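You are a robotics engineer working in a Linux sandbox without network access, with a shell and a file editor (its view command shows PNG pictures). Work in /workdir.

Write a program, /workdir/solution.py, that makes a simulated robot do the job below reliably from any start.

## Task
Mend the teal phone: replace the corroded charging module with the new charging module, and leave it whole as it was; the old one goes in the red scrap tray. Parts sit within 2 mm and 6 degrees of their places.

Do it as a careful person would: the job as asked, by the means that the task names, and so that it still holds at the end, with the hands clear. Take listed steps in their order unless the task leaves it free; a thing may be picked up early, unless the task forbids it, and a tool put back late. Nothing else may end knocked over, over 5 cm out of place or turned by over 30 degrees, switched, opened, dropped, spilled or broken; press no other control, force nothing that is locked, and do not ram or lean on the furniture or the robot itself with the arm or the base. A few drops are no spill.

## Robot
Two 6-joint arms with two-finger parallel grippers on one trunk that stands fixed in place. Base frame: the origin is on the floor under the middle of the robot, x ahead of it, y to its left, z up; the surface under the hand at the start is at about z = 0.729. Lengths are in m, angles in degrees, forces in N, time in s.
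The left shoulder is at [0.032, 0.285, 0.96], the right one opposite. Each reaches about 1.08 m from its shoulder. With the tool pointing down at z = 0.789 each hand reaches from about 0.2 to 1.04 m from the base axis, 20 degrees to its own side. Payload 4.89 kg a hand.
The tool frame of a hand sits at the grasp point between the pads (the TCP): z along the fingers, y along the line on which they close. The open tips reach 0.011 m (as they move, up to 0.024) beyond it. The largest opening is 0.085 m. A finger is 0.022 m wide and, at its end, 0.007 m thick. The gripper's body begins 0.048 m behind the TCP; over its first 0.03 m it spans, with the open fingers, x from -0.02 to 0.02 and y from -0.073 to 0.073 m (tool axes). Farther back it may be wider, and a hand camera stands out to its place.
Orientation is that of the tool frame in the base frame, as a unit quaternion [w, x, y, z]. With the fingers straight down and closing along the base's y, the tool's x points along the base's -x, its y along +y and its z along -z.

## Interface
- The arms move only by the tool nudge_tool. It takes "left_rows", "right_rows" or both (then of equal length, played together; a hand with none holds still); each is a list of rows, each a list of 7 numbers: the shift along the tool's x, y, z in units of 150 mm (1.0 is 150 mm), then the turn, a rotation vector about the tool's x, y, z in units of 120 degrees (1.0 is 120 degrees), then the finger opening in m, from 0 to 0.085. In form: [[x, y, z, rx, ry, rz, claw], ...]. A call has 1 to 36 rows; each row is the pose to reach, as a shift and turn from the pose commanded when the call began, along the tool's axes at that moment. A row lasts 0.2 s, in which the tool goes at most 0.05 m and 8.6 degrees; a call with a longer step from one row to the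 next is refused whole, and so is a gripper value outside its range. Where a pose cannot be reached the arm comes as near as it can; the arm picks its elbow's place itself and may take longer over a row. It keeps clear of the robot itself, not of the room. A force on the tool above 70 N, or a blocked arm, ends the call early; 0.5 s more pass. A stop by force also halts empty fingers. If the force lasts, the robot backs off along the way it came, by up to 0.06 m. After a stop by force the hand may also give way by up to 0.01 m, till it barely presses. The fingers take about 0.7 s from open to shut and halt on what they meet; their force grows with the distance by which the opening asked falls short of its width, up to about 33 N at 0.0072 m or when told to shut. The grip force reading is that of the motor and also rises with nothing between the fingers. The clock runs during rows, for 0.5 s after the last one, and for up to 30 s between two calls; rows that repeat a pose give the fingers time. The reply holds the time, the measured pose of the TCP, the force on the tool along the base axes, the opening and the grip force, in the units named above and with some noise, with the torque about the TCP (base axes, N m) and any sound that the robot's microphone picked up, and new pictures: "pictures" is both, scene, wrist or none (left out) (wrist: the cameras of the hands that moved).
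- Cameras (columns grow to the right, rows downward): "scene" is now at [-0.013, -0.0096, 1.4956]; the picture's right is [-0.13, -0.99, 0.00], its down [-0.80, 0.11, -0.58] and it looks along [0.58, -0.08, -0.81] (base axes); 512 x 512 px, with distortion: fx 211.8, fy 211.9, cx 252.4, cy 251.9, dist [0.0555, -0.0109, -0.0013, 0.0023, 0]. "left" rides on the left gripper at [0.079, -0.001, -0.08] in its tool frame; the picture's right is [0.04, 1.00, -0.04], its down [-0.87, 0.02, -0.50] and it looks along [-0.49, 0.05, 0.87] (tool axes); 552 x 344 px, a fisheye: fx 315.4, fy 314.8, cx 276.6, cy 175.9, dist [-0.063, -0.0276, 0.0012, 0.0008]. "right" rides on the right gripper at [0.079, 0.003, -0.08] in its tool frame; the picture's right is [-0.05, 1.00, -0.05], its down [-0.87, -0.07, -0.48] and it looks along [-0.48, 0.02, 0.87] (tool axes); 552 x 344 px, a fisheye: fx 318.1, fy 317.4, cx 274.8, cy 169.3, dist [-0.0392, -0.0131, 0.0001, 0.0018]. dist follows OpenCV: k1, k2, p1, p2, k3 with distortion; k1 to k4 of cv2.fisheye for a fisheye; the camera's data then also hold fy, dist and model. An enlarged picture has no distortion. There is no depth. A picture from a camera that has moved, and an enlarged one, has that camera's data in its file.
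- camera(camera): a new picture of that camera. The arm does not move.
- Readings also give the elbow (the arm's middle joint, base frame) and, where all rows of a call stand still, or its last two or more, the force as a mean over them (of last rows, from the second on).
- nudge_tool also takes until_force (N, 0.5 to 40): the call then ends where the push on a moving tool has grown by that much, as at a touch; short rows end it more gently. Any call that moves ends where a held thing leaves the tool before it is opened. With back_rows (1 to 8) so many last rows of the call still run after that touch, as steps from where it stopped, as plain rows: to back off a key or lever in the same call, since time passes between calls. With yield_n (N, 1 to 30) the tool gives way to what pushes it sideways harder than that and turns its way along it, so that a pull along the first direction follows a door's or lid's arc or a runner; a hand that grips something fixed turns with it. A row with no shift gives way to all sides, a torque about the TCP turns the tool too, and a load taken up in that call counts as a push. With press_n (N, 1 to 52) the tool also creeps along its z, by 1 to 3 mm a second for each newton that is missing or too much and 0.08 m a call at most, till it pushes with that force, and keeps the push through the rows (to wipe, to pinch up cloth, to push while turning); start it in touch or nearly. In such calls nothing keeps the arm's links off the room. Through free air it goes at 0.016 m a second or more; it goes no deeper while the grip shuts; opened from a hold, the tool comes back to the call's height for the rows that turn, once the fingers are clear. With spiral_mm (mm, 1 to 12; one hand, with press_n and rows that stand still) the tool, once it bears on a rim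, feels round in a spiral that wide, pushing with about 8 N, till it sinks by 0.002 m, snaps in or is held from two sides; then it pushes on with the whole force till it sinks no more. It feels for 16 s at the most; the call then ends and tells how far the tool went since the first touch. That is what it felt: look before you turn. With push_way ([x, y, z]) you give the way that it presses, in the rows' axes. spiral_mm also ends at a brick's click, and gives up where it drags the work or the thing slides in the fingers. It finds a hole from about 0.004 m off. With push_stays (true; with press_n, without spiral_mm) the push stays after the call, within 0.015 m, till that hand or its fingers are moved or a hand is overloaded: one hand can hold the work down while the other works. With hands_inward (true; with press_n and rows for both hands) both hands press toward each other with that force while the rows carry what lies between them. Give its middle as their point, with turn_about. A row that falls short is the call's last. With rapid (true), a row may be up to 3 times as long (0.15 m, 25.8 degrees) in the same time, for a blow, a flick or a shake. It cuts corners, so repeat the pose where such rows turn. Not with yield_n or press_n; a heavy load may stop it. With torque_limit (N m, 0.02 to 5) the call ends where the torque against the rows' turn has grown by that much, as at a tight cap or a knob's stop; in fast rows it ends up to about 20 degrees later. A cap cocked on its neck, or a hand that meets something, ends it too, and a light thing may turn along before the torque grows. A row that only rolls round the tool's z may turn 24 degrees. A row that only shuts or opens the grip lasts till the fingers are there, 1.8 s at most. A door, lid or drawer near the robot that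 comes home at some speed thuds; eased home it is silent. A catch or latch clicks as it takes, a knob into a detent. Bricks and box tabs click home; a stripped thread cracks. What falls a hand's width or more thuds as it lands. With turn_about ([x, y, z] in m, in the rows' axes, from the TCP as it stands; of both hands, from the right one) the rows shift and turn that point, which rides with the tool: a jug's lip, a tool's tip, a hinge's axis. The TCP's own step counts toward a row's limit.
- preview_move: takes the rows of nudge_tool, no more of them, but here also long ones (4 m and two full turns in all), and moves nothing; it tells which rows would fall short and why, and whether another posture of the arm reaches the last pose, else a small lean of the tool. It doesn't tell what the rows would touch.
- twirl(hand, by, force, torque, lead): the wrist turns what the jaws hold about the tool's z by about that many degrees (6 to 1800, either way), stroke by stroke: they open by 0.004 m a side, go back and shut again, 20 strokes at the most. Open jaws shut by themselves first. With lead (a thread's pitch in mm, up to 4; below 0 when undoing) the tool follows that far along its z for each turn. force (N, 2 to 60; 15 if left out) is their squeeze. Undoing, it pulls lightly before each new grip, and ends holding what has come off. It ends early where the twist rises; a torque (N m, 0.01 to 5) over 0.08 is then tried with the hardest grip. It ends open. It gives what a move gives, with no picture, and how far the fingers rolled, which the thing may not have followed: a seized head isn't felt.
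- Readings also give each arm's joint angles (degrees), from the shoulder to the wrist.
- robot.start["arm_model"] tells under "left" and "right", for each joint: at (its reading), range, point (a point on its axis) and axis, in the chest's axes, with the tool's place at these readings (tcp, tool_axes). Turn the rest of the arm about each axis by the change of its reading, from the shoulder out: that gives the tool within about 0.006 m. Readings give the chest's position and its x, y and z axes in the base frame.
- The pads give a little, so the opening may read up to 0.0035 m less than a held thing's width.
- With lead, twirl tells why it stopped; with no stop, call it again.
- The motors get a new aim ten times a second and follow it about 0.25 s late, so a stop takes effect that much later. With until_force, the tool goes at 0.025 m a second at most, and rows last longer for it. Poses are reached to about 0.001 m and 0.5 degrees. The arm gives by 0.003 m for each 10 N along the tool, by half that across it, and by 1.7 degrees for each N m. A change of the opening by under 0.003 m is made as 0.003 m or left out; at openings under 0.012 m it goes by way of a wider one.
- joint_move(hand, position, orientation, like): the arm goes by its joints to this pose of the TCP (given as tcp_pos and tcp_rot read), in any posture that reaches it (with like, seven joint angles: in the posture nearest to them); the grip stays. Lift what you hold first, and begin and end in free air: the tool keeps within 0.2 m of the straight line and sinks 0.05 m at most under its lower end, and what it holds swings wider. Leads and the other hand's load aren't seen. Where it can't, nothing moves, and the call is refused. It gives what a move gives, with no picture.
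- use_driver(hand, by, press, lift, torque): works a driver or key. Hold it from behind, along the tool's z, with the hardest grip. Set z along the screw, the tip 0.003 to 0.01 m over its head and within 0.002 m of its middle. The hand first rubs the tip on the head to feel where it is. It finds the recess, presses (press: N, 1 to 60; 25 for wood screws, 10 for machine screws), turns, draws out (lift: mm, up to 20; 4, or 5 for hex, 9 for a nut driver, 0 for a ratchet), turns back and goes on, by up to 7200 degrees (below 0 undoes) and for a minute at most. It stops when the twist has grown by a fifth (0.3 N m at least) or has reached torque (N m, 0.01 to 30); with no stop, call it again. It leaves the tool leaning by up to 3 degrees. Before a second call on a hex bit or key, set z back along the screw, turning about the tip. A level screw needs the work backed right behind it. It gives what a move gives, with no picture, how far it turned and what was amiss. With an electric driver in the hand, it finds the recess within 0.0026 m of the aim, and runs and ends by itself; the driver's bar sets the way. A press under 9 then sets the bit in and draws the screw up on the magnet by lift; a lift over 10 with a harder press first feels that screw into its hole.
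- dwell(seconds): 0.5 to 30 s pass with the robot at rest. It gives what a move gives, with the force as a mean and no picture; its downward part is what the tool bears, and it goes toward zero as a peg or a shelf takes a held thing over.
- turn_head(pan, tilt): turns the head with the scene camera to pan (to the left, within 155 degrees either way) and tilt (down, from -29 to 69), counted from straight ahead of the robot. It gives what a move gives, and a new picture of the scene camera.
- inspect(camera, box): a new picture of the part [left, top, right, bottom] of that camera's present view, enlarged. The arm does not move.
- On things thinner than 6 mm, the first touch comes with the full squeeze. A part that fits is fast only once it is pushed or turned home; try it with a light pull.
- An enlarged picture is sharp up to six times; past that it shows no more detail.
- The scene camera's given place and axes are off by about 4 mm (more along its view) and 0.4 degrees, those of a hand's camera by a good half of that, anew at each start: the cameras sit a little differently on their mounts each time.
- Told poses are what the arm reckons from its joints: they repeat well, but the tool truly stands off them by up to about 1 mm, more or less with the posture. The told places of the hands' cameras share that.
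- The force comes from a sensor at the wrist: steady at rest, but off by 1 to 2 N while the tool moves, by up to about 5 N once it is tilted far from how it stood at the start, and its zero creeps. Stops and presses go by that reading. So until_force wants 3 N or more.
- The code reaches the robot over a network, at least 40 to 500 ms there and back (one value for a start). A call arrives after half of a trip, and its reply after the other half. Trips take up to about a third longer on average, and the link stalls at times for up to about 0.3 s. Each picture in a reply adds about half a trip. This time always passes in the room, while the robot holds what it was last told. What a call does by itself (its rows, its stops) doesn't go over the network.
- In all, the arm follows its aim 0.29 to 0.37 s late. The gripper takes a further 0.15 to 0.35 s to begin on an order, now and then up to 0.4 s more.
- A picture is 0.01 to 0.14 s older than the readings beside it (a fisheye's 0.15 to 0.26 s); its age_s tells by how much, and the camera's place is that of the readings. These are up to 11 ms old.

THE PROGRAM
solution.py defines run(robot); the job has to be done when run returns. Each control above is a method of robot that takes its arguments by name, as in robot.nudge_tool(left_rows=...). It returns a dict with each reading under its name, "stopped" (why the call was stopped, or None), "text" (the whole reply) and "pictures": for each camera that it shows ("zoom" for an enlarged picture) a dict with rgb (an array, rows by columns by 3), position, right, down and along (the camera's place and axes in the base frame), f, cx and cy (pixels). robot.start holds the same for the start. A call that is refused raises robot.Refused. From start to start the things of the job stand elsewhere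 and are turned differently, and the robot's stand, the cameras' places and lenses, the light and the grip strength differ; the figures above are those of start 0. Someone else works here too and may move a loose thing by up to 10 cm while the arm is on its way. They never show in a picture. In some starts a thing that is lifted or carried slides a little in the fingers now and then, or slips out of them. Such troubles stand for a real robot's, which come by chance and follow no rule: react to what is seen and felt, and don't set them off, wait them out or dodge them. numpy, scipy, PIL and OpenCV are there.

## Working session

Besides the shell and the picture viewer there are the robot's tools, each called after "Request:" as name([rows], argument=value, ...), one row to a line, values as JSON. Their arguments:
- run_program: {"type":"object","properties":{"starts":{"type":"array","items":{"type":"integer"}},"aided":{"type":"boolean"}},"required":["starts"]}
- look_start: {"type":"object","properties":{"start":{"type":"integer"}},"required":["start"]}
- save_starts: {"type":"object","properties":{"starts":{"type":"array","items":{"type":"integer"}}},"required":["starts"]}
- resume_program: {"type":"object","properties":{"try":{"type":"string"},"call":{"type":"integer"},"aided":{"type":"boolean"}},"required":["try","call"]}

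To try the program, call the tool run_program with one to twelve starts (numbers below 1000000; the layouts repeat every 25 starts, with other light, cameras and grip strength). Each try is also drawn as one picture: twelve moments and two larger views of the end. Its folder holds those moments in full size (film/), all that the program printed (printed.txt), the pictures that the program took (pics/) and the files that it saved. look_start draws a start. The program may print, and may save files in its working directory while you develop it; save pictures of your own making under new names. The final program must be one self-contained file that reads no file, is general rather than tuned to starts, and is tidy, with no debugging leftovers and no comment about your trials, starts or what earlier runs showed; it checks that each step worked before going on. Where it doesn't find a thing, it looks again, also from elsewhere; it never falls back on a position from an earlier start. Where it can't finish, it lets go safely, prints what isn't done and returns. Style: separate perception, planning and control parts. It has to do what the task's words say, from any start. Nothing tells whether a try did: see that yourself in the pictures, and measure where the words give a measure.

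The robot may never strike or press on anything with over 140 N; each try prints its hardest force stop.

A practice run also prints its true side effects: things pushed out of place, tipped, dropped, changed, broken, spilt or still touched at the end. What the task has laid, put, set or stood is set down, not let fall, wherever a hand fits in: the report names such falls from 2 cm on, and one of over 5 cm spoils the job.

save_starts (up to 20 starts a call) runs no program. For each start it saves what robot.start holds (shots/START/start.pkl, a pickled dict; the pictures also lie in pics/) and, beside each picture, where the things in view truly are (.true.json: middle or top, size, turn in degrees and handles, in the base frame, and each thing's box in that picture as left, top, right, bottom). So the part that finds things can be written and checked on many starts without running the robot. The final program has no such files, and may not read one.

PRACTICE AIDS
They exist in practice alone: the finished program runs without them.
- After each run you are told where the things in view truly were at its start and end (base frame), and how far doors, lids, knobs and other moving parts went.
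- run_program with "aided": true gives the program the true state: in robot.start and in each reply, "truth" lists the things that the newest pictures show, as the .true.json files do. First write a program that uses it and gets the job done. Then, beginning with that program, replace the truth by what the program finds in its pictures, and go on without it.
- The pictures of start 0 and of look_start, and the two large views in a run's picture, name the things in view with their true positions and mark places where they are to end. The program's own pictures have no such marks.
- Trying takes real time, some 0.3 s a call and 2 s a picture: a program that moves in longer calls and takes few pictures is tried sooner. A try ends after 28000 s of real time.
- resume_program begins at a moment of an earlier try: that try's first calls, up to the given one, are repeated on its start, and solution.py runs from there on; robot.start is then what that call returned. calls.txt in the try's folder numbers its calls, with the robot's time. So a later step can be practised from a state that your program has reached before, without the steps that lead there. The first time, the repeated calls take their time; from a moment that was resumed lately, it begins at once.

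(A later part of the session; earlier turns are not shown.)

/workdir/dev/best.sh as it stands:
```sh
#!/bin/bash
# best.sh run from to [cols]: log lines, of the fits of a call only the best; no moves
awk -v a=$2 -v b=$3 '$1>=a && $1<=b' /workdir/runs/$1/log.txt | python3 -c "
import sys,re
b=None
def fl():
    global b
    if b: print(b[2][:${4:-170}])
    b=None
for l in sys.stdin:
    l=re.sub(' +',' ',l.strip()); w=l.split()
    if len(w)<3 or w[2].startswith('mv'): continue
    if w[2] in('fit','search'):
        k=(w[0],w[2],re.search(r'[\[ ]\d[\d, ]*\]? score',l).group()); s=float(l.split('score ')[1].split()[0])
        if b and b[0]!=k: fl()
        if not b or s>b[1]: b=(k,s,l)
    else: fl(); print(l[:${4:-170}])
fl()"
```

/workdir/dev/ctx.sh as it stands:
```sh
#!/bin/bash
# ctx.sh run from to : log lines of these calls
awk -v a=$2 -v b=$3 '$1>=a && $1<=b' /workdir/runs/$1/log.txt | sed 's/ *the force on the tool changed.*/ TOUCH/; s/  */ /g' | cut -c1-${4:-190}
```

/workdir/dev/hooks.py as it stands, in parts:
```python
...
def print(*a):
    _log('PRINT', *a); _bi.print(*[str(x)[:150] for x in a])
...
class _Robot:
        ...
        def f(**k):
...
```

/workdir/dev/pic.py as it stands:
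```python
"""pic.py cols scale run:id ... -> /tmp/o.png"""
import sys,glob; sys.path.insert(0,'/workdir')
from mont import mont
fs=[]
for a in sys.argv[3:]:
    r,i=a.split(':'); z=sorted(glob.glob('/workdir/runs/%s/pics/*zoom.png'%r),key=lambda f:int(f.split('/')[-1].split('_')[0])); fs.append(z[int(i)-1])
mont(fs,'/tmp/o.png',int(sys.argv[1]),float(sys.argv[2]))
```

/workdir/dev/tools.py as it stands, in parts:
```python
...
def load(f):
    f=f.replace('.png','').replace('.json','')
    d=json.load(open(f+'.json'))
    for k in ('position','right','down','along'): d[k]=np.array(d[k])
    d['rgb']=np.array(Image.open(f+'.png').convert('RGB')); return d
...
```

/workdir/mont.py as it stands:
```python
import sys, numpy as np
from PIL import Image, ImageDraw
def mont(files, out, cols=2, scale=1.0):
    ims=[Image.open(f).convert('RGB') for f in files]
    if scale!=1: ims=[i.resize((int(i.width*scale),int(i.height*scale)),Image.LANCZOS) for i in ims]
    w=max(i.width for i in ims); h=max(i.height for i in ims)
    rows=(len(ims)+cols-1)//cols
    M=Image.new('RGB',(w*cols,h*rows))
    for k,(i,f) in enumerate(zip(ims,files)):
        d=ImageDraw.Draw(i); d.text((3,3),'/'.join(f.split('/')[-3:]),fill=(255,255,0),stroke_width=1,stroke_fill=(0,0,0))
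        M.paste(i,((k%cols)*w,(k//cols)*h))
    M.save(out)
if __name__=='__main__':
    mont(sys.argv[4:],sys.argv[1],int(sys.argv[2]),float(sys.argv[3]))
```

```bash
cd /workdir && grep -n -E "==|PRINT|rest |proud|slide|hold |-rake|-hunt|tray" runs/041_start38/log.txt | cut -c1-190 | head -120
```

```text
8:  6  10.9   tray 2 score 0.97 (920.1 -92.8 746.3 | 75.0 0.0 0.0) [None, None]
9:  6  10.9   hand left phone 0.851 tray 1.001 span 0.800
71: 26  59.7   tray 9 score 0.98 (928.4 -88.1 742.3 | 75.0 0.0 0.0) [None, None]
72: 26  59.7 == take_out back cover
81: 33  79.5   hold Hold(width=62.9, depth=9.0, at=(0, 0), yaw=0.0, play=7.0, tight=False, lean=0)
86: 36  85.7   slide back cover (0.1 0.1 -0.2 | -0.0 0.0 -0.1)
92: 40  95.1   rest -1.1
95: 42  99.1 == take_out battery
104: 49 113.9   hold Hold(width=46.0, depth=6.0, at=(0, 0), yaw=0.0, play=7.0, tight=False, lean=0)
109: 52 120.0   slide battery (0.0 0.5 -0.4 | 0.1 -0.1 -0.0)
115: 56 129.6   rest -1.4
118: 58 133.7 == take_out speaker box
127: 65 148.9   hold Hold(width=53.2, depth=6.2, at=(0, 0), yaw=0.0, play=7.0, tight=False, lean=0)
132: 68 154.8   slide speaker box (-0.7 1.1 -0.7 | -0.3 -0.7 0.1)
138: 72 164.4   rest -1.9
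141: 74 168.4 == take_out link strip
150: 81 183.4   hold Hold(width=14.7, depth=4.2, at=(31, 0), yaw=0.0, play=7.0, tight=False, lean=0)
155: 84 190.4   slide link strip (-0.0 0.3 -0.3 | 0.1 -0.6 -0.1)
161: 88 199.9   rest -1.2
164: 90 203.8 == scrap corroded module
174: 98 222.2   hold Hold(width=23.0, depth=2.9, at=(0, 0), yaw=90, play=4, tight=True, lean=0)
178:100 226.8 PRINT Trying again: stopped in row 7 (left hand): the held thing left the tool; the commanded pose is now the measured one
182:102 230.2 == scrap corroded module
185:104 233.2  -hunt corroded module
225:110 247.2   tray 22 score 0.28 (936.5 -78.1 742.3 | -15.0 0.0 0.0) [None, None]
227:112 253.6   tray 23 score 0.98 (928.4 -88.1 742.3 | 75.0 0.0 0.0) [None, None]
237:120 275.9   hold Hold(width=23.0, depth=2.9, at=(0, 0), yaw=90, play=4, tight=True, lean=-12)
242:123 282.8 PRINT Trying again: stopped in row 9 (left hand): the held thing left the tool; the commanded pose is now the measured one
246:125 285.8 == scrap corroded module
249:127 288.8  -hunt corroded module
290:133 303.2   tray 28 score 0.84 (928.7 -91.4 742.3 | 80.0 0.0 0.0) [None, None]
292:133 303.2 PRINT Trying again: the corroded module is out of reach
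294:133 303.2 == scrap corroded module
298:137 313.3   tray 30 score 0.89 (928.9 -102.1 742.3 | 0.0 0.0 0.0) [None, None]
300:137 313.3 PRINT Trying again: the corroded module is out of reach
302:137 313.3 == scrap corroded module
305:139 319.4  -rake corroded module
320:153 361.8  -hunt corroded module
568:195 465.2 PRINT Trying again: the corroded module does not lie flat
570:195 465.2 == scrap corroded module
573:197 469.0  -hunt corroded module
653:209 504.6   tray 60 score 0.88 (938.6 -64.2 742.3 | 75.0 0.0 0.0) [None, None]
658:212 512.9 PRINT Trying again: the fingers do not get down beside the corroded module
662:214 516.4 == scrap corroded module
665:216 518.6  -hunt corroded module
914:258 622.1  -rake corroded module
929:272 658.8  -hunt corroded module
1216:318 781.0 PRINT Trying again: the corroded module does not lie flat
1218:318 781.0 == scrap corroded module
1221:320 785.9  -hunt corroded module
1470:362 894.3  -rake corroded module
1485:376 931.5  -hunt corroded module
1565:388 966.9   tray 135 score 0.89 (897.0 -28.6 742.3 | 75.0 0.0 0.0) [None, None]
1570:391 974.8 PRINT Trying again: the fingers do not get down beside the corroded module
1574:393 978.1 == scrap corroded module
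1578:397 986.7   tray 137 score 0.85 (895.3 -24.6 742.3 | 75.0 0.0 0.0) [None, None]
1583:400 994.8 PRINT Trying again: the fingers do not get down beside the corroded module
1587:402 998.1 == scrap corroded module
1591:406 1004.5   tray 139 score 0.84 (895.4 -23.9 742.3 | 75.0 0.0 0.0) [None, None]
1597:410 1014.6 PRINT Trying again: the fingers do not get down beside the corroded module
1601:412 1018.0 == scrap corroded module
1605:415 1021.6  -rake corroded module
1620:429 1062.8  -hunt corroded module
1660:435 1076.9   tray 144 score 0.85 (902.4 1.7 742.3 | 75.0 0.0 0.0) [None, None]
1665:438 1084.9 PRINT Trying again: the fingers do not get down beside the corroded module
1669:440 1088.2 == scrap corroded module
1672:442 1093.5  -hunt corroded module
1921:484 1201.7  -rake corroded module
1937:499 1242.0  -hunt corroded module
1978:505 1258.0   tray 170 score 0.83 (902.0 2.0 742.3 | 80.0 0.0 0.0) [None, None]
1979:505 1258.0 == put_in new module
1980:505 1258.0  -hunt new module
2028:517 1289.5   hold Hold(width=41.8, depth=3.4, at=(0, 0), yaw=0.0, play=5, tight=False, lean=0)
2033:520 1294.3   slide new module (-0.4 0.1 0.5 | 0.2 0.3 -0.1)
2037:522 1297.8 PRINT Trying again: stopped in row 4 (left hand): the held thing left the tool; the commanded pose is now the measured one
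2041:524 1300.7 == put_in new module
2044:526 1303.6  -hunt new module
2090:535 1324.7   hold Hold(width=41.8, depth=3.4, at=(0, 0), yaw=0.0, play=5, tight=False, lean=0)
2095:538 1328.3   slide new module (-0.2 -0.5 0.9 | 0.0 0.4 -0.0)
2101:542 1336.2   rest 1.3
2106:546 1342.3 PRINT Trying again: the new module does not lie in its seat
2108:546 1342.3 == put_in new module
2117:553 1356.3   hold Hold(width=41.8, depth=3.4, at=(0, 0), yaw=0.0, play=5, tight=False, lean=0)
2122:556 1359.8   slide new module (0.3 -0.2 -0.0 | -0.0 0.5 -0.1)
2128:560 1367.2   rest 1.6
2137:567 1381.8   proud 1.6
2155:584 1412.2   proud 1.8
2165:592 1428.1   hold Hold(width=41.8, depth=3.4, at=(0, 0), yaw=0.0, play=5, tight=False, lean=0)
2167:593 1429.7 PRINT Trying again: the new module did not snap home
2177:599 1444.3   rest -0.8
2180:601 1448.3 == put_in new module
2189:608 1464.0   hold Hold(width=41.8, depth=3.4, at=(0, 0), yaw=0.0, play=5, tight=False, lean=0)
2194:611 1470.0   slide new module (-0.7 0.7 1.0 | 0.0 0.4 0.1)
2200:615 1477.0   rest 0.9
2209:622 1491.7   proud 1.2
2222:634 1513.2   proud -0.2
2224:635 1514.5 == put_in link strip
2233:642 1530.9   hold Hold(width=14.7, depth=4.2, at=(31, 0), yaw=0.0, play=7.0, tight=False, lean=0)
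2238:645 1537.3   slide link strip (0.2 0.1 0.3 | 0.2 0.2 0.1)
2244:649 1544.5   rest 0.2
2253:656 1560.7   proud 1.0
2261:663 1573.5   proud -0.0
2263:664 1574.8 == put_in speaker box
2272:671 1592.0   hold Hold(width=53.2, depth=6.2, at=(0, 0), yaw=0.0, play=7.0, tight=False, lean=0)
2277:674 1597.5   slide speaker box (-0.5 -0.4 0.5 | 0.4 -0.4 0.0)
2284:679 1606.3   rest 0.7
2293:686 1621.2   proud 0.9
2302:694 1636.1   proud 0.1
2304:695 1637.4 == put_in battery
2313:702 1654.2   hold Hold(width=46.0, depth=6.0, at=(0, 0), yaw=0.0, play=7.0, tight=False, lean=0)
2318:705 1659.6   slide battery (-0.3 0.4 0.1 | -0.0 -0.1 -0.0)
2325:710 1668.0   rest 0.5
2334:717 1683.2   proud 1.2
2344:726 1699.1   proud 0.1
2346:727 1700.4 == put_in back cover
2355:734 1718.2   hold Hold(width=62.9, depth=9.0, at=(0, 0), yaw=0.0, play=7.0, tight=False, lean=0)
2360:737 1724.0   slide back cover (0.3 -0.3 -0.3 | -0.1 0.0 0.1)
2366:741 1731.8   rest -0.2
2375:748 1746.7   proud 0.9
2387:759 1766.4   proud -0.3
```

```bash
cd /workdir && dev/best.sh 041_start38 100 215 | cut -c1-170 | head -90; python3 dev/pic.py 3 0.8 041_start38:25 041_start38:26 041_start38:27 041_start38:28 041_start38:29 041_start38:30
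```

```text
100 226.8 PRINT Trying again: stopped in row 7 (left hand): the held thing left the tool; the commanded pose is now the measured one
100 226.8 -let_go
102 230.2 == scrap corroded module
104 233.2 fit corroded module [19] score 0.00 seat (55.2 -103.2 13.7 | 17.1 -8.0 -7.9) chg (0.0 0.0 0.0 | 0.0 0.0 0.0)
104 233.2 -hunt corroded module
104 233.2 -seek corroded module
106 237.7 search corroded module 20 score 0.47 (853.8 61.5 752.4 | 10.0 0.0 0.0)
106 237.7 fit corroded module [20] score 0.69 seat (37.9 -66.4 -14.8 | 15.5 -1.1 19.2) chg (-0.3 -2.8 1.9 | 2.1 -1.1 19.2)
108 243.2 fit corroded module [20, 21] score 0.78 seat (38.0 -69.0 -11.6 | 16.9 -0.6 24.9) chg (-0.6 -1.1 4.8 | 1.0 1.9 3.4)
108 243.2 fit corroded module [21] score 0.89 seat (37.9 -68.8 -11.8 | 16.4 -1.4 24.9) chg (-0.0 0.1 -0.3 | -0.1 -0.6 -0.0)
110 247.2 tray 22 score 0.28 (936.5 -78.1 742.3 | -15.0 0.0 0.0) [None, None]
112 253.6 tray 23 score 0.98 (928.4 -88.1 742.3 | 75.0 0.0 0.0) [None, None]
114 262.3 fit corroded module [24] score 0.88 seat (38.0 -68.9 -11.6 | 16.4 -1.4 24.9) chg (0.0 -0.0 0.3 | -0.1 -0.0 -0.0)
114 262.3 -grasp corroded module
120 275.9 hold Hold(width=23.0, depth=2.9, at=(0, 0), yaw=90, play=4, tight=True, lean=-12)
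121 277.6 -carry
123 282.8 PRINT Trying again: stopped in row 9 (left hand): the held thing left the tool; the commanded pose is now the measured one
123 282.8 -let_go
125 285.8 == scrap corroded module
127 288.8 fit corroded module [25] score 0.08 seat (109.9 -202.7 12.5 | 34.4 -7.5 -10.0) chg (-1.4 0.8 0.2 | 0.0 -0.1 0.1)
127 288.8 -hunt corroded module
127 288.8 -seek corroded module
129 293.5 search corroded module 26 score 0.58 (911.9 -49.1 752.4 | -15.0 0.0 0.0)
129 293.5 fit corroded module [26] score 0.90 seat (102.4 -178.0 -9.5 | -11.3 -3.8 33.1) chg (-1.6 -1.9 8.3 | 1.6 -3.5 13.1)
131 298.9 fit corroded module [26, 27] score 0.84 seat (102.5 -178.5 -8.5 | -10.9 -3.1 28.7) chg (0.2 0.3 1.3 | -0.1 0.7 -5.2)
131 298.9 fit corroded module [27] score 0.91 seat (102.7 -178.4 -8.7 | -10.9 -2.5 28.5) chg (0.2 0.1 -0.3 | -0.3 0.5 0.0)
133 303.2 tray 28 score 0.84 (928.7 -91.4 742.3 | 80.0 0.0 0.0) [None, None]
133 303.2 -grasp corroded module
133 303.2 PRINT Trying again: the corroded module is out of reach
133 303.2 -let_go
133 303.2 == scrap corroded module
135 309.4 fit corroded module [29] score 0.79 seat (103.0 -179.1 -8.3 | -9.1 -0.0 28.2) chg (0.4 -0.4 0.6 | 0.4 3.0 -0.2)
137 313.3 tray 30 score 0.89 (928.9 -102.1 742.3 | 0.0 0.0 0.0) [None, None]
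137 313.3 -grasp corroded module
137 313.3 PRINT Trying again: the corroded module is out of reach
137 313.3 -let_go
137 313.3 == scrap corroded module
139 319.4 fit corroded module [31] score 0.91 seat (102.4 -178.7 -8.0 | -9.7 -0.8 28.3) chg (-0.6 0.4 0.1 | -0.2 -0.9 0.1)
139 319.4 -rake corroded module
153 361.8 fit corroded module [32] score 0.10 seat (101.1 -178.5 -8.1 | -8.5 -1.5 28.5) chg (-1.3 -0.0 0.0 | 1.4 -0.1 0.2)
153 361.8 -hunt corroded module
153 361.8 -seek corroded module
155 367.7 search corroded module 33 score 0.63 (926.6 -26.1 730.5 | -15.0 0.0 0.0)
155 367.7 fit corroded module [33] score 0.80 seat (109.4 -155.3 -18.3 | -11.0 3.5 -0.7) chg (1.8 0.4 -1.6 | 0.6 3.5 -0.7)
157 373.2 fit corroded module [33, 34] score 0.70 seat (108.8 -155.3 -17.5 | -11.6 3.0 -0.5) chg (-0.6 -0.1 1.1 | -0.6 9.6 0.1)
157 373.2 fit corroded module [34] score 0.64 seat (108.5 -155.2 -17.9 | -12.2 -0.2 -0.0) chg (-0.3 0.0 -0.4 | -0.6 -3.2 0.5)
159 380.5 newcomer corroded module 35 (929.7 -27.0 740.5 | 166.8 0.0 0.0) None
159 380.5 -seek corroded module
161 388.6 search corroded module 36 score 0.67 (926.4 -27.1 730.5 | -15.0 0.0 0.0)
161 388.6 fit corroded module [36] score 0.81 seat (107.5 -155.2 -15.7 | -11.6 3.6 -1.3) chg (8.2 4.5 -9.6 | 1.2 3.3 18.7)
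163 393.4 fit corroded module [36, 37] score 0.73 seat (108.3 -155.2 -16.9 | -11.8 2.4 -0.4) chg (-2.6 -0.0 3.7 | -0.2 0.6 -9.7)
163 393.4 fit corroded module [37] score 0.65 seat (108.8 -155.2 -18.0 | -12.1 -0.2 -0.0) chg (0.5 0.1 -0.9 | -0.3 -2.4 0.5)
163 393.4 -seek overturned corroded module
165 397.6 search overturned corroded module 38 score 0.56 (925.7 -27.7 730.5 | -15.0 0.0 0.0)
165 397.6 fit overturned corroded module [38] score 0.70 seat (110.8 -155.3 -20.9 | -12.2 2.6 -0.5) chg (-3.6 0.0 6.1 | -0.6 2.6 -0.5)
167 402.3 fit overturned corroded module [38, 39] score 0.54 seat (108.9 -155.4 -18.0 | -12.3 1.2 -0.5) chg (-1.8 -0.6 2.7 | -0.1 -1.5 0.0)
167 402.3 fit overturned corroded module [39] score 0.48 seat (109.0 -155.5 -18.2 | -12.2 0.6 0.0) chg (0.1 -0.0 -0.2 | 0.2 -0.6 0.5)
169 409.7 search corroded module 40 score 0.22 (920.3 -26.6 737.2 | -15.0 0.0 0.0)
171 412.5 search corroded module 41 score 0.20 (693.0 11.8 737.2 | -5.0 0.0 0.0)
173 415.3 search corroded module 42 score 0.22 (817.1 154.3 737.2 | -5.0 0.0 0.0)
175 418.0 search corroded module 43 score 0.18 (674.8 260.8 737.2 | 0.0 0.0 0.0)
177 420.7 search corroded module 44 score 0.07 (789.5 -193.3 737.2 | 5.0 0.0 0.0)
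179 423.4 search corroded module 45 score 0.03 (763.1 -194.0 737.2 | -175.0 0.0 0.0)
181 426.3 search corroded module 46 score 0.11 (811.7 365.5 737.2 | 5.0 0.0 0.0)
183 429.2 search corroded module 47 score 0.04 (711.2 418.8 737.2 | 5.0 0.0 0.0)
183 429.2 -seek corroded module
185 437.4 search corroded module 48 score 0.64 (926.4 -27.1 730.5 | -15.0 0.0 0.0)
185 437.4 fit corroded module [48] score 0.81 seat (111.3 -155.3 -21.3 | -11.7 1.9 -0.6) chg (-3.6 -0.7 5.8 | -0.0 1.9 -0.6)
187 442.5 fit corroded module [48, 49] score 0.73 seat (108.8 -155.4 -17.7 | -11.9 2.6 -0.4) chg (-2.5 -0.7 3.4 | -0.3 0.6 0.2)
187 442.5 fit corroded module [49] score 0.65 seat (108.7 -155.4 -18.2 | -12.2 -0.2 0.0) chg (-0.1 -0.0 -0.5 | -0.2 -2.8 0.4)
187 442.5 -seek corroded module
189 448.8 search corroded module 50 score 0.24 (797.7 166.2 730.5 | -5.0 0.0 0.0)
189 448.8 fit corroded module [50] score 0.38 seat (-23.2 21.9 -11.3 | 1.2 1.0 -12.6) chg (1.8 -8.1 15.8 | 2.8 1.0 -12.6)
191 454.1 fit corroded module [50, 51] score 0.37 seat (-22.7 19.8 -8.0 | 1.0 1.7 -13.3) chg (0.3 -2.4 2.2 | -0.1 0.8 -0.5)
191 454.1 fit corroded module [51] score 0.45 seat (-22.6 18.6 -6.6 | 0.8 0.8 -13.0) chg (0.1 -1.5 1.1 | -0.3 -0.9 0.3)
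191 454.1 -seek corroded module
193 459.3 search corroded module 52 score 0.22 (702.3 5.0 740.8 | -5.0 0.0 0.0)
193 459.3 fit corroded module [52] score 0.41 seat (-110.2 -144.1 -6.5 | 0.6 4.8 3.4) chg (-0.1 -1.8 0.2 | 1.5 -2.3 -2.9)
195 465.2 fit corroded module [52, 53] score 0.34 seat (-109.3 -139.9 -15.6 | 2.6 6.7 13.5) chg (1.7 1.9 -9.8 | 1.4 2.3 -0.1)
195 465.2 fit corroded module [53] score 0.33 seat (-109.3 -139.9 -16.3 | 1.3 4.2 7.6) chg (0.1 -0.1 -0.6 | -0.6 -2.8 -5.8)
195 465.2 PRINT Trying again: the corroded module does not lie flat
195 465.2 -let_go
195 465.2 == scrap corroded module
197 469.0 fit corroded module [54] score 0.09 seat (103.1 -176.8 -7.2 | -7.2 -2.1 28.3) chg (0.4 2.1 -0.2 | 2.9 0.0 0.1)
197 469.0 -hunt corroded module
197 469.0 -seek corroded module
199 474.7 search corroded module 55 score 0.66 (925.1 -21.2 730.5 | -15.0 0.0 0.0)
199 474.7 fit corroded module [55] score 0.86 seat (108.8 -154.0 -19.1 | -10.3 3.2 2.1) chg (1.6 0.7 -2.8 | 0.2 3.5 -17.9)
201 480.1 fit corroded module [55, 56] score 0.48 seat (110.7 -153.5 -22.9 | -13.1 -6.4 -8.0) chg (-1.2 -5.8 10.2 | -0.5 9.3 -5.0)
201 480.1 fit corroded module [56] score 0.71 seat (113.0 -153.3 -25.1 | -14.2 -4.9 -6.5) chg (1.9 1.1 -2.3 | -0.9 1.7 1.4)
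```

View /tmp/o.png

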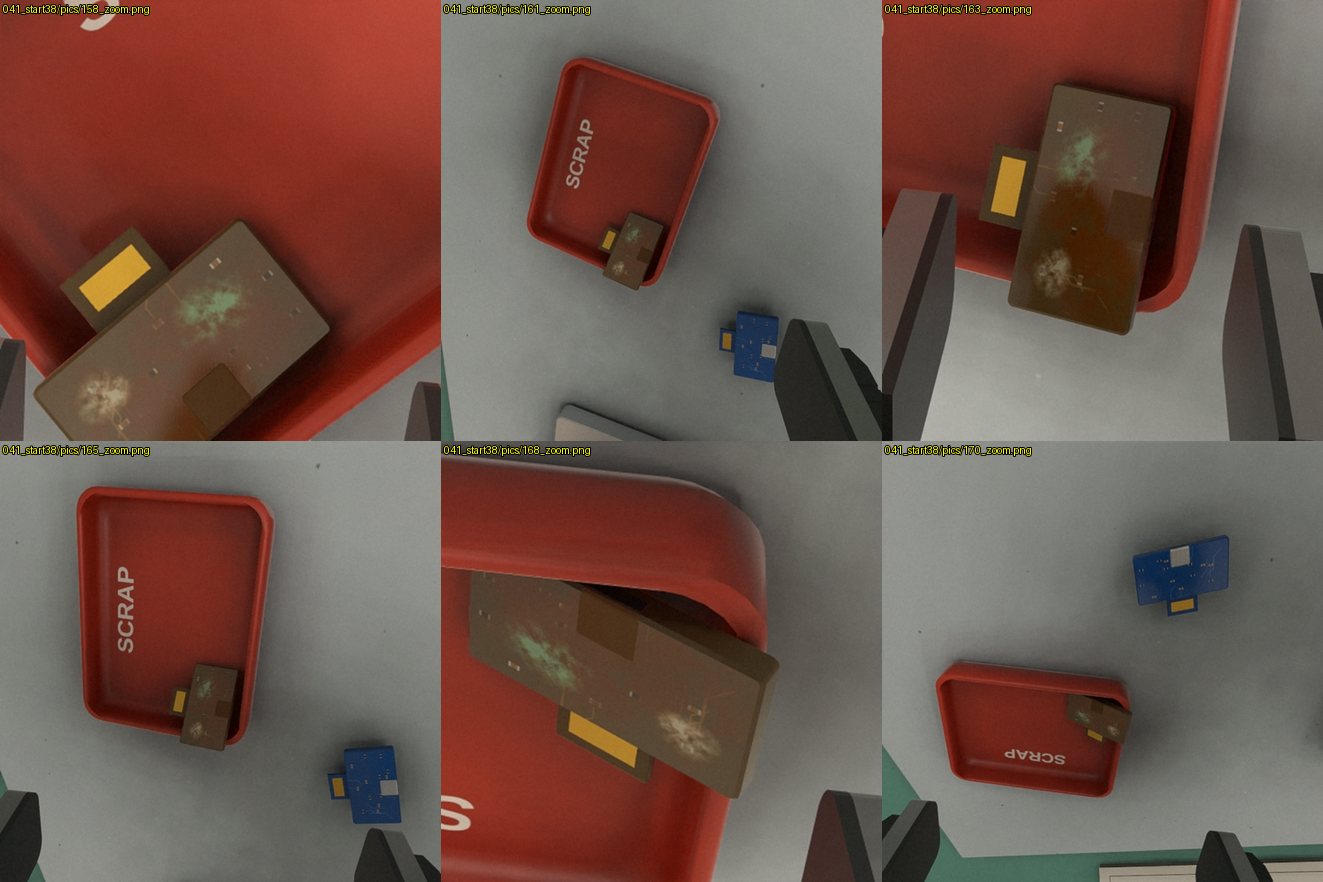

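```bash
cd /workdir && grep -n "PRINT" runs/041_start88/log.txt | cut -c1-200; n=$(grep "PRINT" runs/041_start88/log.txt | grep -i -E "force|70" | head -1 | awk '{print $1}'); dev/ctx.sh 041_start88 $((n-12)) $((n+14)) 220
```

```text
345:181 346.1 PRINT Trying again: stopped in row 3 (left hand): the force on the tool passed its limit at 70 N (the readings are from after the stop); the commanded pose is now the measured one
502:301 557.2 PRINT The phone is mended and the corroded module lies in the scrap tray.
169 324.9 mvL F tip (28.1 0.1 4.8 | -0.7 -1.1 0.3) err [0.02 0.07 0. ] w 13.3/8.2 g 18 f [0.2 0.6 0.9] : TOUCH
169 324.9 rest -0.7
170 326.7 mvL tip (28.1 0.1 5.0 | -0.7 -1.1 0.3) err [0.02 0.07 0. ] w 19.2/19.2 g 0 f [0.6 0.7 0.7] 
171 327.9 mvL tip (28.2 0.1 18.8 | -0.7 -1.1 0.3) err [-0.08 0.07 -0.3 ] w 19.2/19.2 g 0 f [ 0.6 0.2 -0.7] 
172 329.9 mvL tip (26.6 0.0 30.3 | -0.1 -0.1 0.2) err [ 0.43 -0.02 0.18] w 29.1/29.2 g 0 f [ 0.3 0.2 -0.8] 
173 329.9 fit link strip [33] score 0.83 seat (0.2 0.2 0.8 | 1.6 -0.3 0.6) chg (0.1 0.1 0.4 | 1.8 -0.2 0.4) 
173 329.9 -press_home link strip
174 335.2 mvL tip (-0.3 0.2 14.0 | 89.8 -0.2 -0.2) err [-0.43 -0.11 0.02] w 56.4/56.6 g 0 f [0.3 0.8 0.3] 
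175 337.6 mvL F tip (-0.4 -0.0 9.4 | 89.8 -0.1 -0.1) err [-0.33 0.11 0.01] w 56.4/56.6 g 0 f [0.5 0.2 0.8] : TOUCH
176 339.1 mvL F tip (-0.4 -0.0 9.4 | 89.8 -0.1 -0.1) err [-0.33 0.11 0.01] w 56.4/56.6 g 0 f [ 0.4 -0.1 0.9] : TOUCH
176 339.1 proud 1.4
177 340.2 mvL tip (-0.3 -0.0 9.3 | 89.8 -0.2 -0.2) err [-0.33 0.11 -1.89] w 56.4/56.6 g 0 f [-0.1 0.2 3.9] 
178 341.6 mvL tip (-0.1 -0.0 9.2 | 89.8 -0.1 -0.2) err [-0.61 0.16 -3.69] w 56.7/56.6 g 2 f [-1.2 0.7 6.9] 
179 343.0 mvL tip (-0.0 0.3 9.1 | 89.8 -0.1 -0.2) err [-0.95 -0.02 -5.39] w 57.7/56.6 g 4 f [-2.2 0.8 10.8] 
180 344.4 mvL tip (-0.0 0.4 9.0 | 89.8 -0.0 -0.5) err [-1.24 0.01 -7.39] w 57.3/56.6 g 3 f [-0.9 -1.3 11.9] 
181 346.1 mvL tip (0.9 -0.0 8.7 | 89.8 0.1 -0.5) err [0. 0. 0.] w 56.4/56.6 g 0 f [ 0.1 0.2 -0.4] heard: snap stops so far: 1, the hardest at 70 N : the force on the tool passed its limit a
181 346.1 PRINT Trying again: stopped in row 3 (left hand): the force on the tool passed its limit at 70 N (the readings are from after the stop); the commanded pose is now the measured one
181 346.1 -let_go
182 347.5 mvL tip (0.8 -0.1 8.8 | 89.8 0.3 -0.7) err [ 0.1 0. -0.1] w 56.4/56.6 g 0 f [ 0. 0.3 -0.2] stops so far: 1, the hardest at 70 N 
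183 348.9 mvL tip (0.8 0.1 28.9 | 89.8 0.3 -0.7) err [ 0. -0.2 -0.1] w 56.4/56.6 g 0 f [ 0.2 -0.6 0.3] stops so far: 1, the hardest at 70 N 
183 348.9 == put_in link strip
184 353.7 mvL tip (26.8 0.8 30.9 | 1.7 -0.0 -0.3) err [ 0.36 -0.01 -0.03] w 29.1/29.2 g 0 f [0.3 0.5 0.7] stops so far: 1, the hardest at 70 N 
185 353.7 fit link strip [34] score 0.83 seat (-0.2 -0.2 -0.3 | 0.2 -0.0 0.3) chg (-0.4 -0.3 -1.2 | -1.4 -0.0 0.3) 
185 353.7 -press_home link strip
186 359.0 mvL tip (-0.7 0.1 14.3 | 89.8 0.2 -0.3) err [-0.03 -0.11 -0.28] w 56.4/56.6 g 0 f [ 1. 0.2 -0.4] stops so far: 1, the hardest at 70 N 
187 361.6 mvL F tip (-0.9 0.1 8.4 | 89.8 0.1 -0.2) err [ 0.18 -0.09 0. ] w 56.4/56.6 g 0 f [ 0.8 -0.5 0.8] stops so far: 1, the hardest at 70 N ): TOUCH
188 363.2 mvL F tip (-1.0 0.2 8.4 | 90.0 0.1 -0.1) err [ 0.18 -0.19 0. ] w 56.4/56.6 g 0 f [0.8 0.3 0.2] stops so far: 1, the hardest at 70 N : TOUCH
188 363.2 proud 0.4
189 364.4 mvL tip (-0.9 0.2 8.3 | 90.0 0.1 -0.1) err [ 0.08 -0.19 -1.9 ] w 56.4/56.6 g 0 f [0.1 0.5 3.5] stops so far: 1, the hardest at 70 N 
190 365.8 mvL tip (-0.7 0.1 8.2 | 90.0 0.1 -0.1) err [-0.23 -0.06 -3.7 ] w 56.7/56.6 g 2 f [-0.5 0.9 6.8] stops so far: 1, the hardest at 70 N 
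191 367.1 mvL tip (-0.5 0.1 8.1 | 90.0 0.1 -0.1) err [-0.62 0.03 -5.5 ] w 57.3/56.6 g 4 f [-1.3 1. 10.8] stops so far: 1, the hardest at 70 N 
192 368.5 mvL tip (-0.6 0.1 8.1 | 90.0 0.2 -0.3) err [-0.74 0.13 -7.5 ] w 57.3/56.6 g 3 f [-0.1 1.1 13.9] stops so far: 1, the hardest at 70 N 
193 369.9 mvL tip (-0.4 -0.0 7.9 | 90.0 0.2 -0.3) err [-1.07 0.35 -9.2 ] w 57.7/56.6 g 5 f [-0.6 -0.7 17. ] stops so far: 1, the hardest at 70 N 
194 371.9 mvL tip (-0.1 -0.2 7.8 | 89.9 -0.2 -0.1) err [ -1.58 0.5 -11.7 ] w 55.2/56.6 g 9 f [-2. 1.5 22.8] stops so far: 1, the hardest at 70 N 
195 373.3 mvL tip (-0.1 -0.1 7.8 | 90.0 -0.2 -0.3) err [ -2. 0.58 -13.7 ] w 55.2/56.6 g 10 f [-0.1 -0.2 24.6] stops so far: 1, the hardest at 70 N 
```

```bash
cd /workdir && dev/ctx.sh 041_start38 26 48 220; dev/ctx.sh 041_start38 560 590 200
```

```text
 26 59.7 tray 9 score 0.98 (928.4 -88.1 742.3 | 75.0 0.0 0.0) [None, None]
 26 59.7 == take_out back cover
 27 68.2 mvL tip (0.4 1.8 32.1 | 0.4 0.0 -0.0) err [-0.52 -1.77 0.63] w 72.9/72.9 g 0 f [-0.5 0. 0.1] 
 28 68.2 fit back cover [10] score 0.97 seat (-0.2 -0.0 0.0 | -0.0 -0.2 -0.1) chg (-0.2 -0.0 0.0 | -0.0 -0.2 -0.1) 
 28 68.2 -grasp back cover
 29 71.1 mvL tip (0.4 0.5 24.5 | -0.2 -0.0 0.0) err [-0.42 -0.47 0.26] w 63.9/63.9 g 0 f [0. 0.3 0.6] 
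 30 72.7 mvL F tip (0.4 0.5 17.0 | -0.2 -0.0 0.0) err [-0.42 -0.47 0.03] w 63.9/63.9 g 0 f [-0.3 0.7 0.4] 
 31 75.6 mvL F tip (0.4 0.7 4.9 | -0.2 -0.0 0.0) err [-0.42 -0.67 0.13] w 63.9/63.9 g 0 f [ 0.1 -0.1 0.4] 
 32 77.9 mvL tip (0.3 0.0 3.3 | -0.1 -0.0 -0.2) err [-0.32 -0.07 -0.07] w 56.4/54.9 g 21 f [ 0.3 -2.8 0.3] 
 33 79.5 mvL tip (0.3 0.0 3.3 | -0.1 -0.0 -0.2) err [-0.32 -0.07 -0.07] w 56.4/51.9 g 20 f [ 0.4 -2.6 0.5] 
 33 79.5 hold Hold(width=62.9, depth=9.0, at=(0, 0), yaw=0.0, play=7.0, tight=False, lean=0)
 34 82.0 mvL tip (0.4 0.9 19.2 | -0.1 -0.0 -0.1) err [-0.42 -0.97 0.03] w 56.4/51.9 g 20 f [ 0.5 0.3 -0.3] heard: pop 
 34 82.0 -carry
 35 85.7 mvL tip (-220.1 -8.3 16.8 | -0.1 -0.0 -0.1) err [ 0.5 -0.7 0.07] w 56.4/51.9 g 20 f [ 0.1 -0.1 0. ] 
 36 85.7 fit back cover [11] score 0.97 seat (-220.3 -8.2 13.3 | -0.0 0.0 0.0) chg (0.1 0.1 -0.2 | -0.0 0.0 -0.1) 
 36 85.7 slide back cover (0.1 0.1 -0.2 | -0.0 0.0 -0.1)
 36 85.7 -lower
 37 87.5 mvL tip (-220.0 -8.2 16.7 | -0.1 -0.0 -0.1) err [ 0.31 -0.79 0.14] w 56.4/51.9 g 21 f [ 0.4 -0.1 -0.1] 
 38 91.0 mvL F tip (-219.1 -9.2 -18.3 | -0.1 -0.0 -0.1) err [-0.49 0.21 -0.31] w 56.4/51.9 g 20 f [ 0.1 -0.2 0.3] 
 39 93.5 mvL F tip (-218.9 -9.2 -23.7 | -0.1 -0.0 -0.1) err [-0.69 0.21 0. ] w 56.4/51.9 g 20 f [-0.5 0.4 0.7] : TOUCH
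 40 95.1 mvL F tip (-219.3 -9.3 -23.7 | -0.1 -0.0 -0.1) err [-0.29 0.31 0. ] w 56.4/51.9 g 20 f [-0.2 0.2 0.4] : TOUCH
 40 95.1 rest -1.1
 41 97.2 mvL tip (-219.3 -9.3 -22.2 | -0.1 -0.0 -0.1) err [-0.29 0.31 0. ] w 62.8/62.9 g 0 f [-0.7 0. 0.1] 
 42 99.1 mvL tip (-219.4 -9.5 24.1 | -0.1 -0.1 -0.1) err [-0.19 0.51 0.36] w 62.8/62.9 g 0 f [ 0.5 0.1 -0.5] 
 42 99.1 == take_out battery
 43 102.9 mvL tip (-0.9 0.7 31.6 | -0.1 -0.0 -0.1) err [ 0.07 -0.72 0.11] w 58.0/57.6 g 0 f [-0.5 -0.2 0.1] 
 44 102.9 fit battery [12] score 0.92 seat (-1.3 0.9 0.2 | -0.1 -0.1 -0.0) chg (-1.3 0.9 0.2 | -0.1 -0.1 -0.0) 
 44 102.9 -grasp battery
 45 105.7 mvL tip (-1.9 0.5 21.8 | -0.1 -0.0 -0.1) err [-0.14 0.37 -0.24] w 48.8/48.6 g 0 f [-0.3 -0.3 0.4] 
 46 107.4 mvL F tip (-1.7 1.3 14.0 | -0.1 -0.0 -0.1) err [-0.44 -0.43 0.14] w 48.8/48.6 g 0 f [-0.3 0. 0.5] 
 47 110.0 mvL F tip (-1.8 1.2 4.5 | -0.1 -0.0 -0.1) err [-0.34 -0.33 0.64] w 48.8/48.6 g 0 f [-0.2 0.3 1.1] 
 48 112.2 mvL tip (-1.7 1.0 3.7 | -0.1 -0.0 -0.1) err [-0.34 -0.13 0.34] w 41.6/39.6 g 20 f [-0.4 0.5 0.9] 
560 1367.2 mvL F tip (-47.5 -0.2 4.7 | -0.1 -0.3 -0.1) err [-0.29 -0.01 0. ] w 37.5/32.8 g 20 f [-0.2 -0.1 1.5] : TOUCH
560 1367.2 rest 1.6
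561 1369.3 mvL tip (-47.5 -0.2 5.5 | -0.1 -0.3 -0.1) err [-0.29 -0.01 0. ] w 42.8/42.8 g 0 f [-0.1 -0.2 0.9] 
562 1370.8 mvL tip (-47.9 -0.4 20.0 | -0.1 -0.3 -0.1) err [0.11 0.19 0.66] w 42.8/42.8 g 0 f [-0.3 0.2 -0.1] 
563 1373.7 mvL tip (-47.0 -0.3 32.0 | -0.1 -0.3 -0.1) err [-0.3 0.36 0.57] w 54.1/53.8 g 0 f [ 0.2 -0.4 -0.3] 
564 1373.7 fit new module [182] score 0.97 seat (0.4 -0.3 2.2 | -0.2 -0.2 0.1) chg (0.1 -0.3 -0.6 | -0.1 -0.2 0.2) 
564 1373.7 -press_home new module
565 1377.6 mvL tip (-47.7 -0.1 11.5 | -0.1 -0.2 -0.1) err [ 0.01 0.05 -0.13] w 0.0/0.0 g 27 f [-0.2 0.1 1. ] 
566 1380.2 mvL F tip (-47.7 -0.3 7.0 | -0.1 -0.1 -0.1) err [0. 0.24 0. ] w 0.0/0.0 g 27 f [-0.9 0.7 2.8] : TOUCH
567 1381.8 mvL F tip (-47.7 -0.2 7.0 | -0.1 -0.1 0.0) err [0. 0.24 0. ] w 0.0/0.0 g 26 f [0.1 0.3 0.5] : TOUCH
567 1381.8 proud 1.6
568 1383.4 mvL tip (-47.8 0.0 6.9 | -0.1 -0.1 0.0) err [ 0.1 -0.06 -1.9 ] w 0.0/0.0 g 25 f [-1.1 0.5 4.2] 
569 1385.1 mvL tip (-47.8 0.0 6.9 | -0.2 -0.1 0.0) err [-0.08 -0.03 -3.9 ] w 0.0/0.0 g 25 f [-2.1 0.9 8.3] 
570 1386.7 mvL tip (-47.8 0.0 6.8 | -0.2 -0.2 0.0) err [-0.41 0.06 -5.8 ] w 0.0/0.0 g 25 f [-2.8 1.3 12. ] 
571 1388.4 mvL tip (-47.8 0.0 6.8 | -0.1 -0.3 0.0) err [-0.74 0.21 -7.8 ] w 0.0/0.0 g 25 f [-1.6 1.2 14.9] 
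572 1390.0 mvL tip (-47.7 0.1 6.8 | -0.1 -0.5 0.0) err [-1.1 0.34 -9.8 ] w 0.0/0.0 g 25 f [-2.9 1.6 18.6] 
573 1391.7 mvL tip (-47.7 0.1 6.7 | -0.1 -0.6 -0.1) err [ -1.45 0.44 -11.7 ] w 0.0/0.0 g 25 f [-1.4 -0.6 21.3] 
574 1393.3 mvL tip (-47.7 0.1 6.7 | -0.1 -0.7 -0.1) err [ -1.67 0.3 -13.7 ] w 0.0/0.0 g 25 f [-2.3 0. 25.4] 
575 1395.1 mvL tip (-47.7 0.1 6.6 | -0.1 -0.6 0.0) err [ -2.03 0.26 -15.6 ] w 0.0/0.0 g 25 f [-3.8 2.2 28.9] 
576 1396.7 mvL tip (-47.7 0.1 6.6 | -0.1 -0.7 0.1) err [ -2.62 0.64 -17.6 ] w 0.0/0.0 g 25 f [-1.4 -0.7 32.2] 
577 1398.4 mvL tip (-47.7 0.1 6.6 | -0.1 -0.7 0.1) err [ -2.84 0.49 -19.6 ] w 0.0/0.0 g 25 f [-3.1 0.2 36. ] 
578 1400.0 mvL tip (-47.7 0.1 6.5 | -0.1 -0.9 0.1) err [ -3.22 0.48 -21.5 ] w 0.0/0.0 g 25 f [-1.7 0.5 38.9] 
579 1401.7 mvL tip (-47.7 0.1 6.5 | -0.1 -0.9 0.3) err [ -3.49 0.51 -23.5 ] w 0.0/0.0 g 25 f [-2.9 0.5 42.7] 
580 1403.4 mvL tip (-47.6 0.1 6.5 | -0.1 -0.9 0.3) err [ -4.04 0.54 -25.5 ] w 0.0/0.0 g 25 f [-3.7 0.9 44.7] 
581 1405.1 mvL tip (-47.6 0.1 6.5 | -0.1 -1.1 0.3) err [ -4.51 0.63 -27.5 ] w 0.0/0.0 g 25 f [-2.1 1.2 47.7] 
582 1408.5 mvL tip (-47.9 0.2 9.1 | -0.1 0.2 0.5) err [ 0. -0.06 -0.1 ] w 0.0/0.0 g 27 f [0. 0.5 0.4] 
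583 1410.6 mvL F tip (-47.6 0.3 7.2 | -0.1 0.2 0.5) err [-0.3 -0.06 -0. ] w 0.0/0.0 g 27 f [ 0. -0.2 1.3] : TOUCH
584 1412.2 mvL F tip (-47.6 0.3 7.2 | -0.1 0.2 0.5) err [-0.3 -0.06 -0. ] w 0.0/0.0 g 27 f [0.2 0.1 1.3] : TOUCH
584 1412.2 proud 1.8
585 1413.5 mvL tip (-47.9 0.0 18.6 | -0.1 0.2 0.5) err [0.01 0.15 0.16] w 0.0/0.0 g 27 f [0.2 0.1 0. ] 
586 1416.8 mvL tip (-47.8 0.1 31.8 | -0.1 0.2 0.5) err [ 0.39 -0.24 0.08] w 53.6/53.8 g 0 f [-0.1 0. -0.2] 
587 1416.8 fit new module [183] score 0.98 seat (0.5 -0.1 1.9 | -0.1 0.2 -0.0) chg (0.1 0.2 -0.3 | 0.1 0.2 -0.0) 
587 1416.8 -grasp new module
588 1420.3 mvL tip (-47.6 -0.1 20.6 | -0.1 0.2 0.5) err [0.27 0.12 0.06] w 42.8/42.8 g 0 f [-0.1 -0.2 0.7] 
589 1422.2 mvL F tip (-47.2 -0.2 11.3 | -0.1 0.2 -0.1) err [-0.13 0.02 -0.02] w 42.8/42.8 g 0 f [0.4 0.2 0.9] 
590 1424.5 mvL F tip (-47.2 -0.2 4.7 | -0.1 0.2 -0.1) err [-0.13 0.02 0.18] w 42.8/42.8 g 0 f [-0.1 0.2 0.6] 
```

```bash
cd /workdir && sed -n 176,184p runs/041_start88/calls.txt | cut -c1-200; python3 - <<'E'
import pickle
st,calls=pickle.load(open('runs/041_start88/calls.pkl','rb'))
for i in (177,178,179,180,181):
    n,k,r=calls[i-1]
    print(i,n,{a:[[round(x,5) for x in row] for row in b] if isinstance(b,list) else b for a,b in k.items()})
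print(calls[180][2]['text'])
E
cat dev/resume_tail.py
```

```text
176 339.1 s nudge_tool
177 340.2 s nudge_tool
178 341.6 s nudge_tool
179 343.0 s nudge_tool
180 344.4 s nudge_tool
181 346.1 s nudge_tool
182 347.5 s nudge_tool
183 348.9 s nudge_tool
184 353.7 s nudge_tool
177 nudge_tool {'left_rows': [[2e-05, 1e-05, 0.01333, -0.0, 0.0, -0.0, 0.05656], [2e-05, 1e-05, 0.01333, -0.0, 0.0, -0.0, 0.05656]]}
178 nudge_tool {'left_rows': [[-0.00013, 0.00027, 0.00667, -0.0, 0.0, -0.0, 0.05656], [-0.00025, 0.00053, 0.01333, -0.0, 0.0, -0.0, 0.05656], [-0.00025, 0.00053, 0.01333, -0.0, 0.0, -0.0, 0.05656]]}
179 nudge_tool {'left_rows': [[-0.00034, 0.00083, 0.00667, -0.0, 0.0, -0.0, 0.05656], [-0.00068, 0.00166, 0.01333, -0.0, 0.0, -0.0, 0.05656], [-0.00068, 0.00166, 0.01333, -0.0, 0.0, -0.0, 0.05656]]}
180 nudge_tool {'left_rows': [[-0.00036, 0.00133, 0.00667, -0.0, 0.0, -0.0, 0.05656], [-0.00072, 0.00267, 0.01333, -0.0, 0.0, -0.0, 0.05656], [-0.00072, 0.00267, 0.01333, -0.0, 0.0, -0.0, 0.05656]]}
181 nudge_tool {'left_rows': [[0.00065, 0.00062, 0.00667, -0.0, -0.0, -0.0, 0.05656], [0.0013, 0.00124, 0.01333, -0.0, -0.0, -0.0, 0.05656], [0.0013, 0.00124, 0.01333, -0.0, -0.0, -0.0, 0.05656]]}
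time: 346.1
left_tcp_pos: [0.8683, 0.1301, 0.7797]
left_tcp_rot: [0.002, -0.683, 0.73, -0.004]
left_wrist_force: [0.1, 0.2, -0.4]
left_ft_torque: [-0.02, -0.01, 0.02]
left_gripper_width: 0.0564
left_grasp_force: 0.0
left_joint angles: [10.7, 62.7, 0.0, 47.3, 110.6, 89.8, 96.9]
left_elbow: [0.4301, 0.3431, 1.155]
right_tcp_pos: [0.4402, -0.3096, 1.2]
right_tcp_rot: [0.0, 0.001, 1.0, 0.001]
right_wrist_force: [0.4, 0.5, -0.8]
right_ft_torque: [-0.08, 0.06, 0.0]
right_gripper_width: 0.0853
right_grasp_force: 0.0
right_joint angles: [-3.7, -15.4, 0.0, 94.8, 79.4, 89.9, -3.5]
right_elbow: [-0.0518, -0.406, 1.37]
left joints allow a turn about the tool's z of: [270.0, -70.0]
chest position: [0.0, -0.0001, 0.96]
chest axes: [[1.0, 0.0, 0.0001], [0.0, 1.0, 0.0], [-0.0001, 0.0, 1.0]]
head pan, tilt: [0.1, 46.7]
heard: snap
stops so far: 1, the hardest at 70 N
stopped in row 3 (left hand): the force on the tool passed its limit at 70 N (the readings are from after the stop); the commanded pose is now the measured one
import base64 as _b64, zlib as _zl
_sts = _pk.loads(_zl.decompress(_b64.b64decode(_STATE))); _st = {}; _init0 = Repair.__init__; _steps0 = Repair.steps
def _init(s, robot):
    _st.update(min(_sts, key=lambda x: abs(x['time'] - robot.start['time'])))
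    robot.start = dict(robot.start, pictures=_st['lens'], arm_model=robot.start.get('arm_model') or {'right': {'point': [[0.06, -0.42, 0]]}, 'left': {'point': [[0.06, 0.42, 0]]}})
    _init0(s, robot); P = {p.name: p for p in OTHER_SIDE}; sc = s.scout
    if _st['side'] != s.hand.side: s.hand, s.helper = s.helper, s.hand; sc.hand = s.hand
    Arm.SPAN = _st['span']; globals()['UPRIGHT_REACH'] = _st['up']; s.helper.aim = _st['haim']
    b = s.bench = sc.bench = Bench(_st['phone'], _st['scale'], s.hand.arm)
    b.places = {P[k]: v for k, v in _st['places'].items()}; b.fitted = {P[k] for k in _st['fitted']}; b.tray = _st['tray']; b.mat_points, b.mat_room = (x.astype(float) for x in _st['mat'])
    sc.wrist.correction = _st['corr']; sc.wrist.balance, sc.scene.balance = _st['bal']; sc.wrist.mount, sc.scene.mount = _st['mount']
    sc.scene.correction = _st['scorr']; sc.first_view = View(_st['first'], sc.scene)
    s.held = P.get(_st['held']); s.grip = _st['grip']; s.hold = _st['hold'] and Hold(**_st['hold']); s.hand.aim = _st['aim']; s.hand.opening = _st['opening']; s.hand.loaded = bool(s.held)
Repair.__init__ = _init
Repair.steps = lambda s: _steps0(s)[_st['step']:][:_NSTEPS]
```

```bash
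cd /workdir && cat > solution.py <<'E'
def run(robot):
    def go(rows, **k):
        r = robot.nudge_tool(left_rows=rows, **k)
        print(r['time'], r['left_tcp_pos'], r['left_wrist_force'], r['left_gripper_width'], r['left_grasp_force'], [l for l in r['text'].splitlines() if l.startswith(('heard','stop'))])
        return r
    go([[0.00065, 0.00062, 0.00667, -0.0, -0.0, -0.0, 0.05656], [0.0013, 0.00124, 0.01333, -0.0, -0.0, -0.0, 0.05656], [0.0013, 0.00124, 0.01333, -0.0, -0.0, -0.0, 0.05656]])
    raise SystemExit
E
```

```text
(no output)
```

Request:
resume_program(try="041_start88", call=180, aided=true)

```text
start 88: the program ran to its end; ended at 346 s after 1 calls; force stops 0; side effects: cp strip is still touched; picture: runs/045_start88/film.png
truly, at the start (base frame, m): phone body middle [0.868, 0.13, 0.754], turned -94.0 degrees; charging module middle [0.846, -0.008, 0.743], turned -85.0 degrees; teal back cover middle [0.868, 0.13, 0.757], turned -94.0 degrees; scrap top [0.926, -0.091, 0.737], turned -103.0 degrees; phone holder middle [0.868, 0.13, 0.742], turned -94.0 degrees
truly, at the end (base frame, m): phone body middle [0.867, 0.13, 0.754], turned -94.0 degrees; charging module middle [0.824, 0.133, 0.755], turned -94.0 degrees; link strip middle [0.866, 0.13, 0.756], turned -93.0 degrees; speaker box middle [0.705, -0.006, 0.729], turned -94.0 degrees; flat battery middle [0.672, 0.239, 0.728], turned -94.0 degrees; teal back cover middle [0.654, 0.107, 0.731], turned -94.0 degrees; corroded charging module middle [0.931, -0.095, 0.739], turned -60.0 degrees; scrap top [0.926, -0.091, 0.737], turned -103.0 degrees; phone holder middle [0.867, 0.13, 0.742], turned -94.0 degrees; port repair parts board middle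 [0.9, 0.125, 0.733], turned -85.0 degrees; red scrap tray middle [0.926, -0.091, 0.742], turned -103.0 degrees; port repair leaflet middle [1.168, 0.148, 0.858], turned -85.0 degrees
346.4 [0.8674, 0.1298, 0.7794] [-0.7, 0.3, 16.2] 0.0539 4.1 ['heard: snap']
```

```bash
cd /workdir && cat > solution.py <<'E'
def run(robot):
    def go(rows, **k):
        r = robot.nudge_tool(left_rows=rows, **k)
        print(r['time'], r['left_tcp_pos'], r['left_wrist_force'], r['left_gripper_width'], r['left_grasp_force'], [l[:60] for l in r['text'].splitlines() if l.startswith(('heard','stop'))])
        return r
    r = robot.start
    for i in range(13):
        w = r['left_gripper_width']; f = r['left_wrist_force']
        sx, sy = -f[1] * 0.001, -f[0] * 0.001
        r = go([[sx / 2, sy / 2, 0.00667, 0, 0, 0, w], [sx, sy, 0.01333, 0, 0, 0, w], [sx, sy, 0.01333, 0, 0, 0, w]])
        if r['stopped']: break
E
```

```text
(no output)
```

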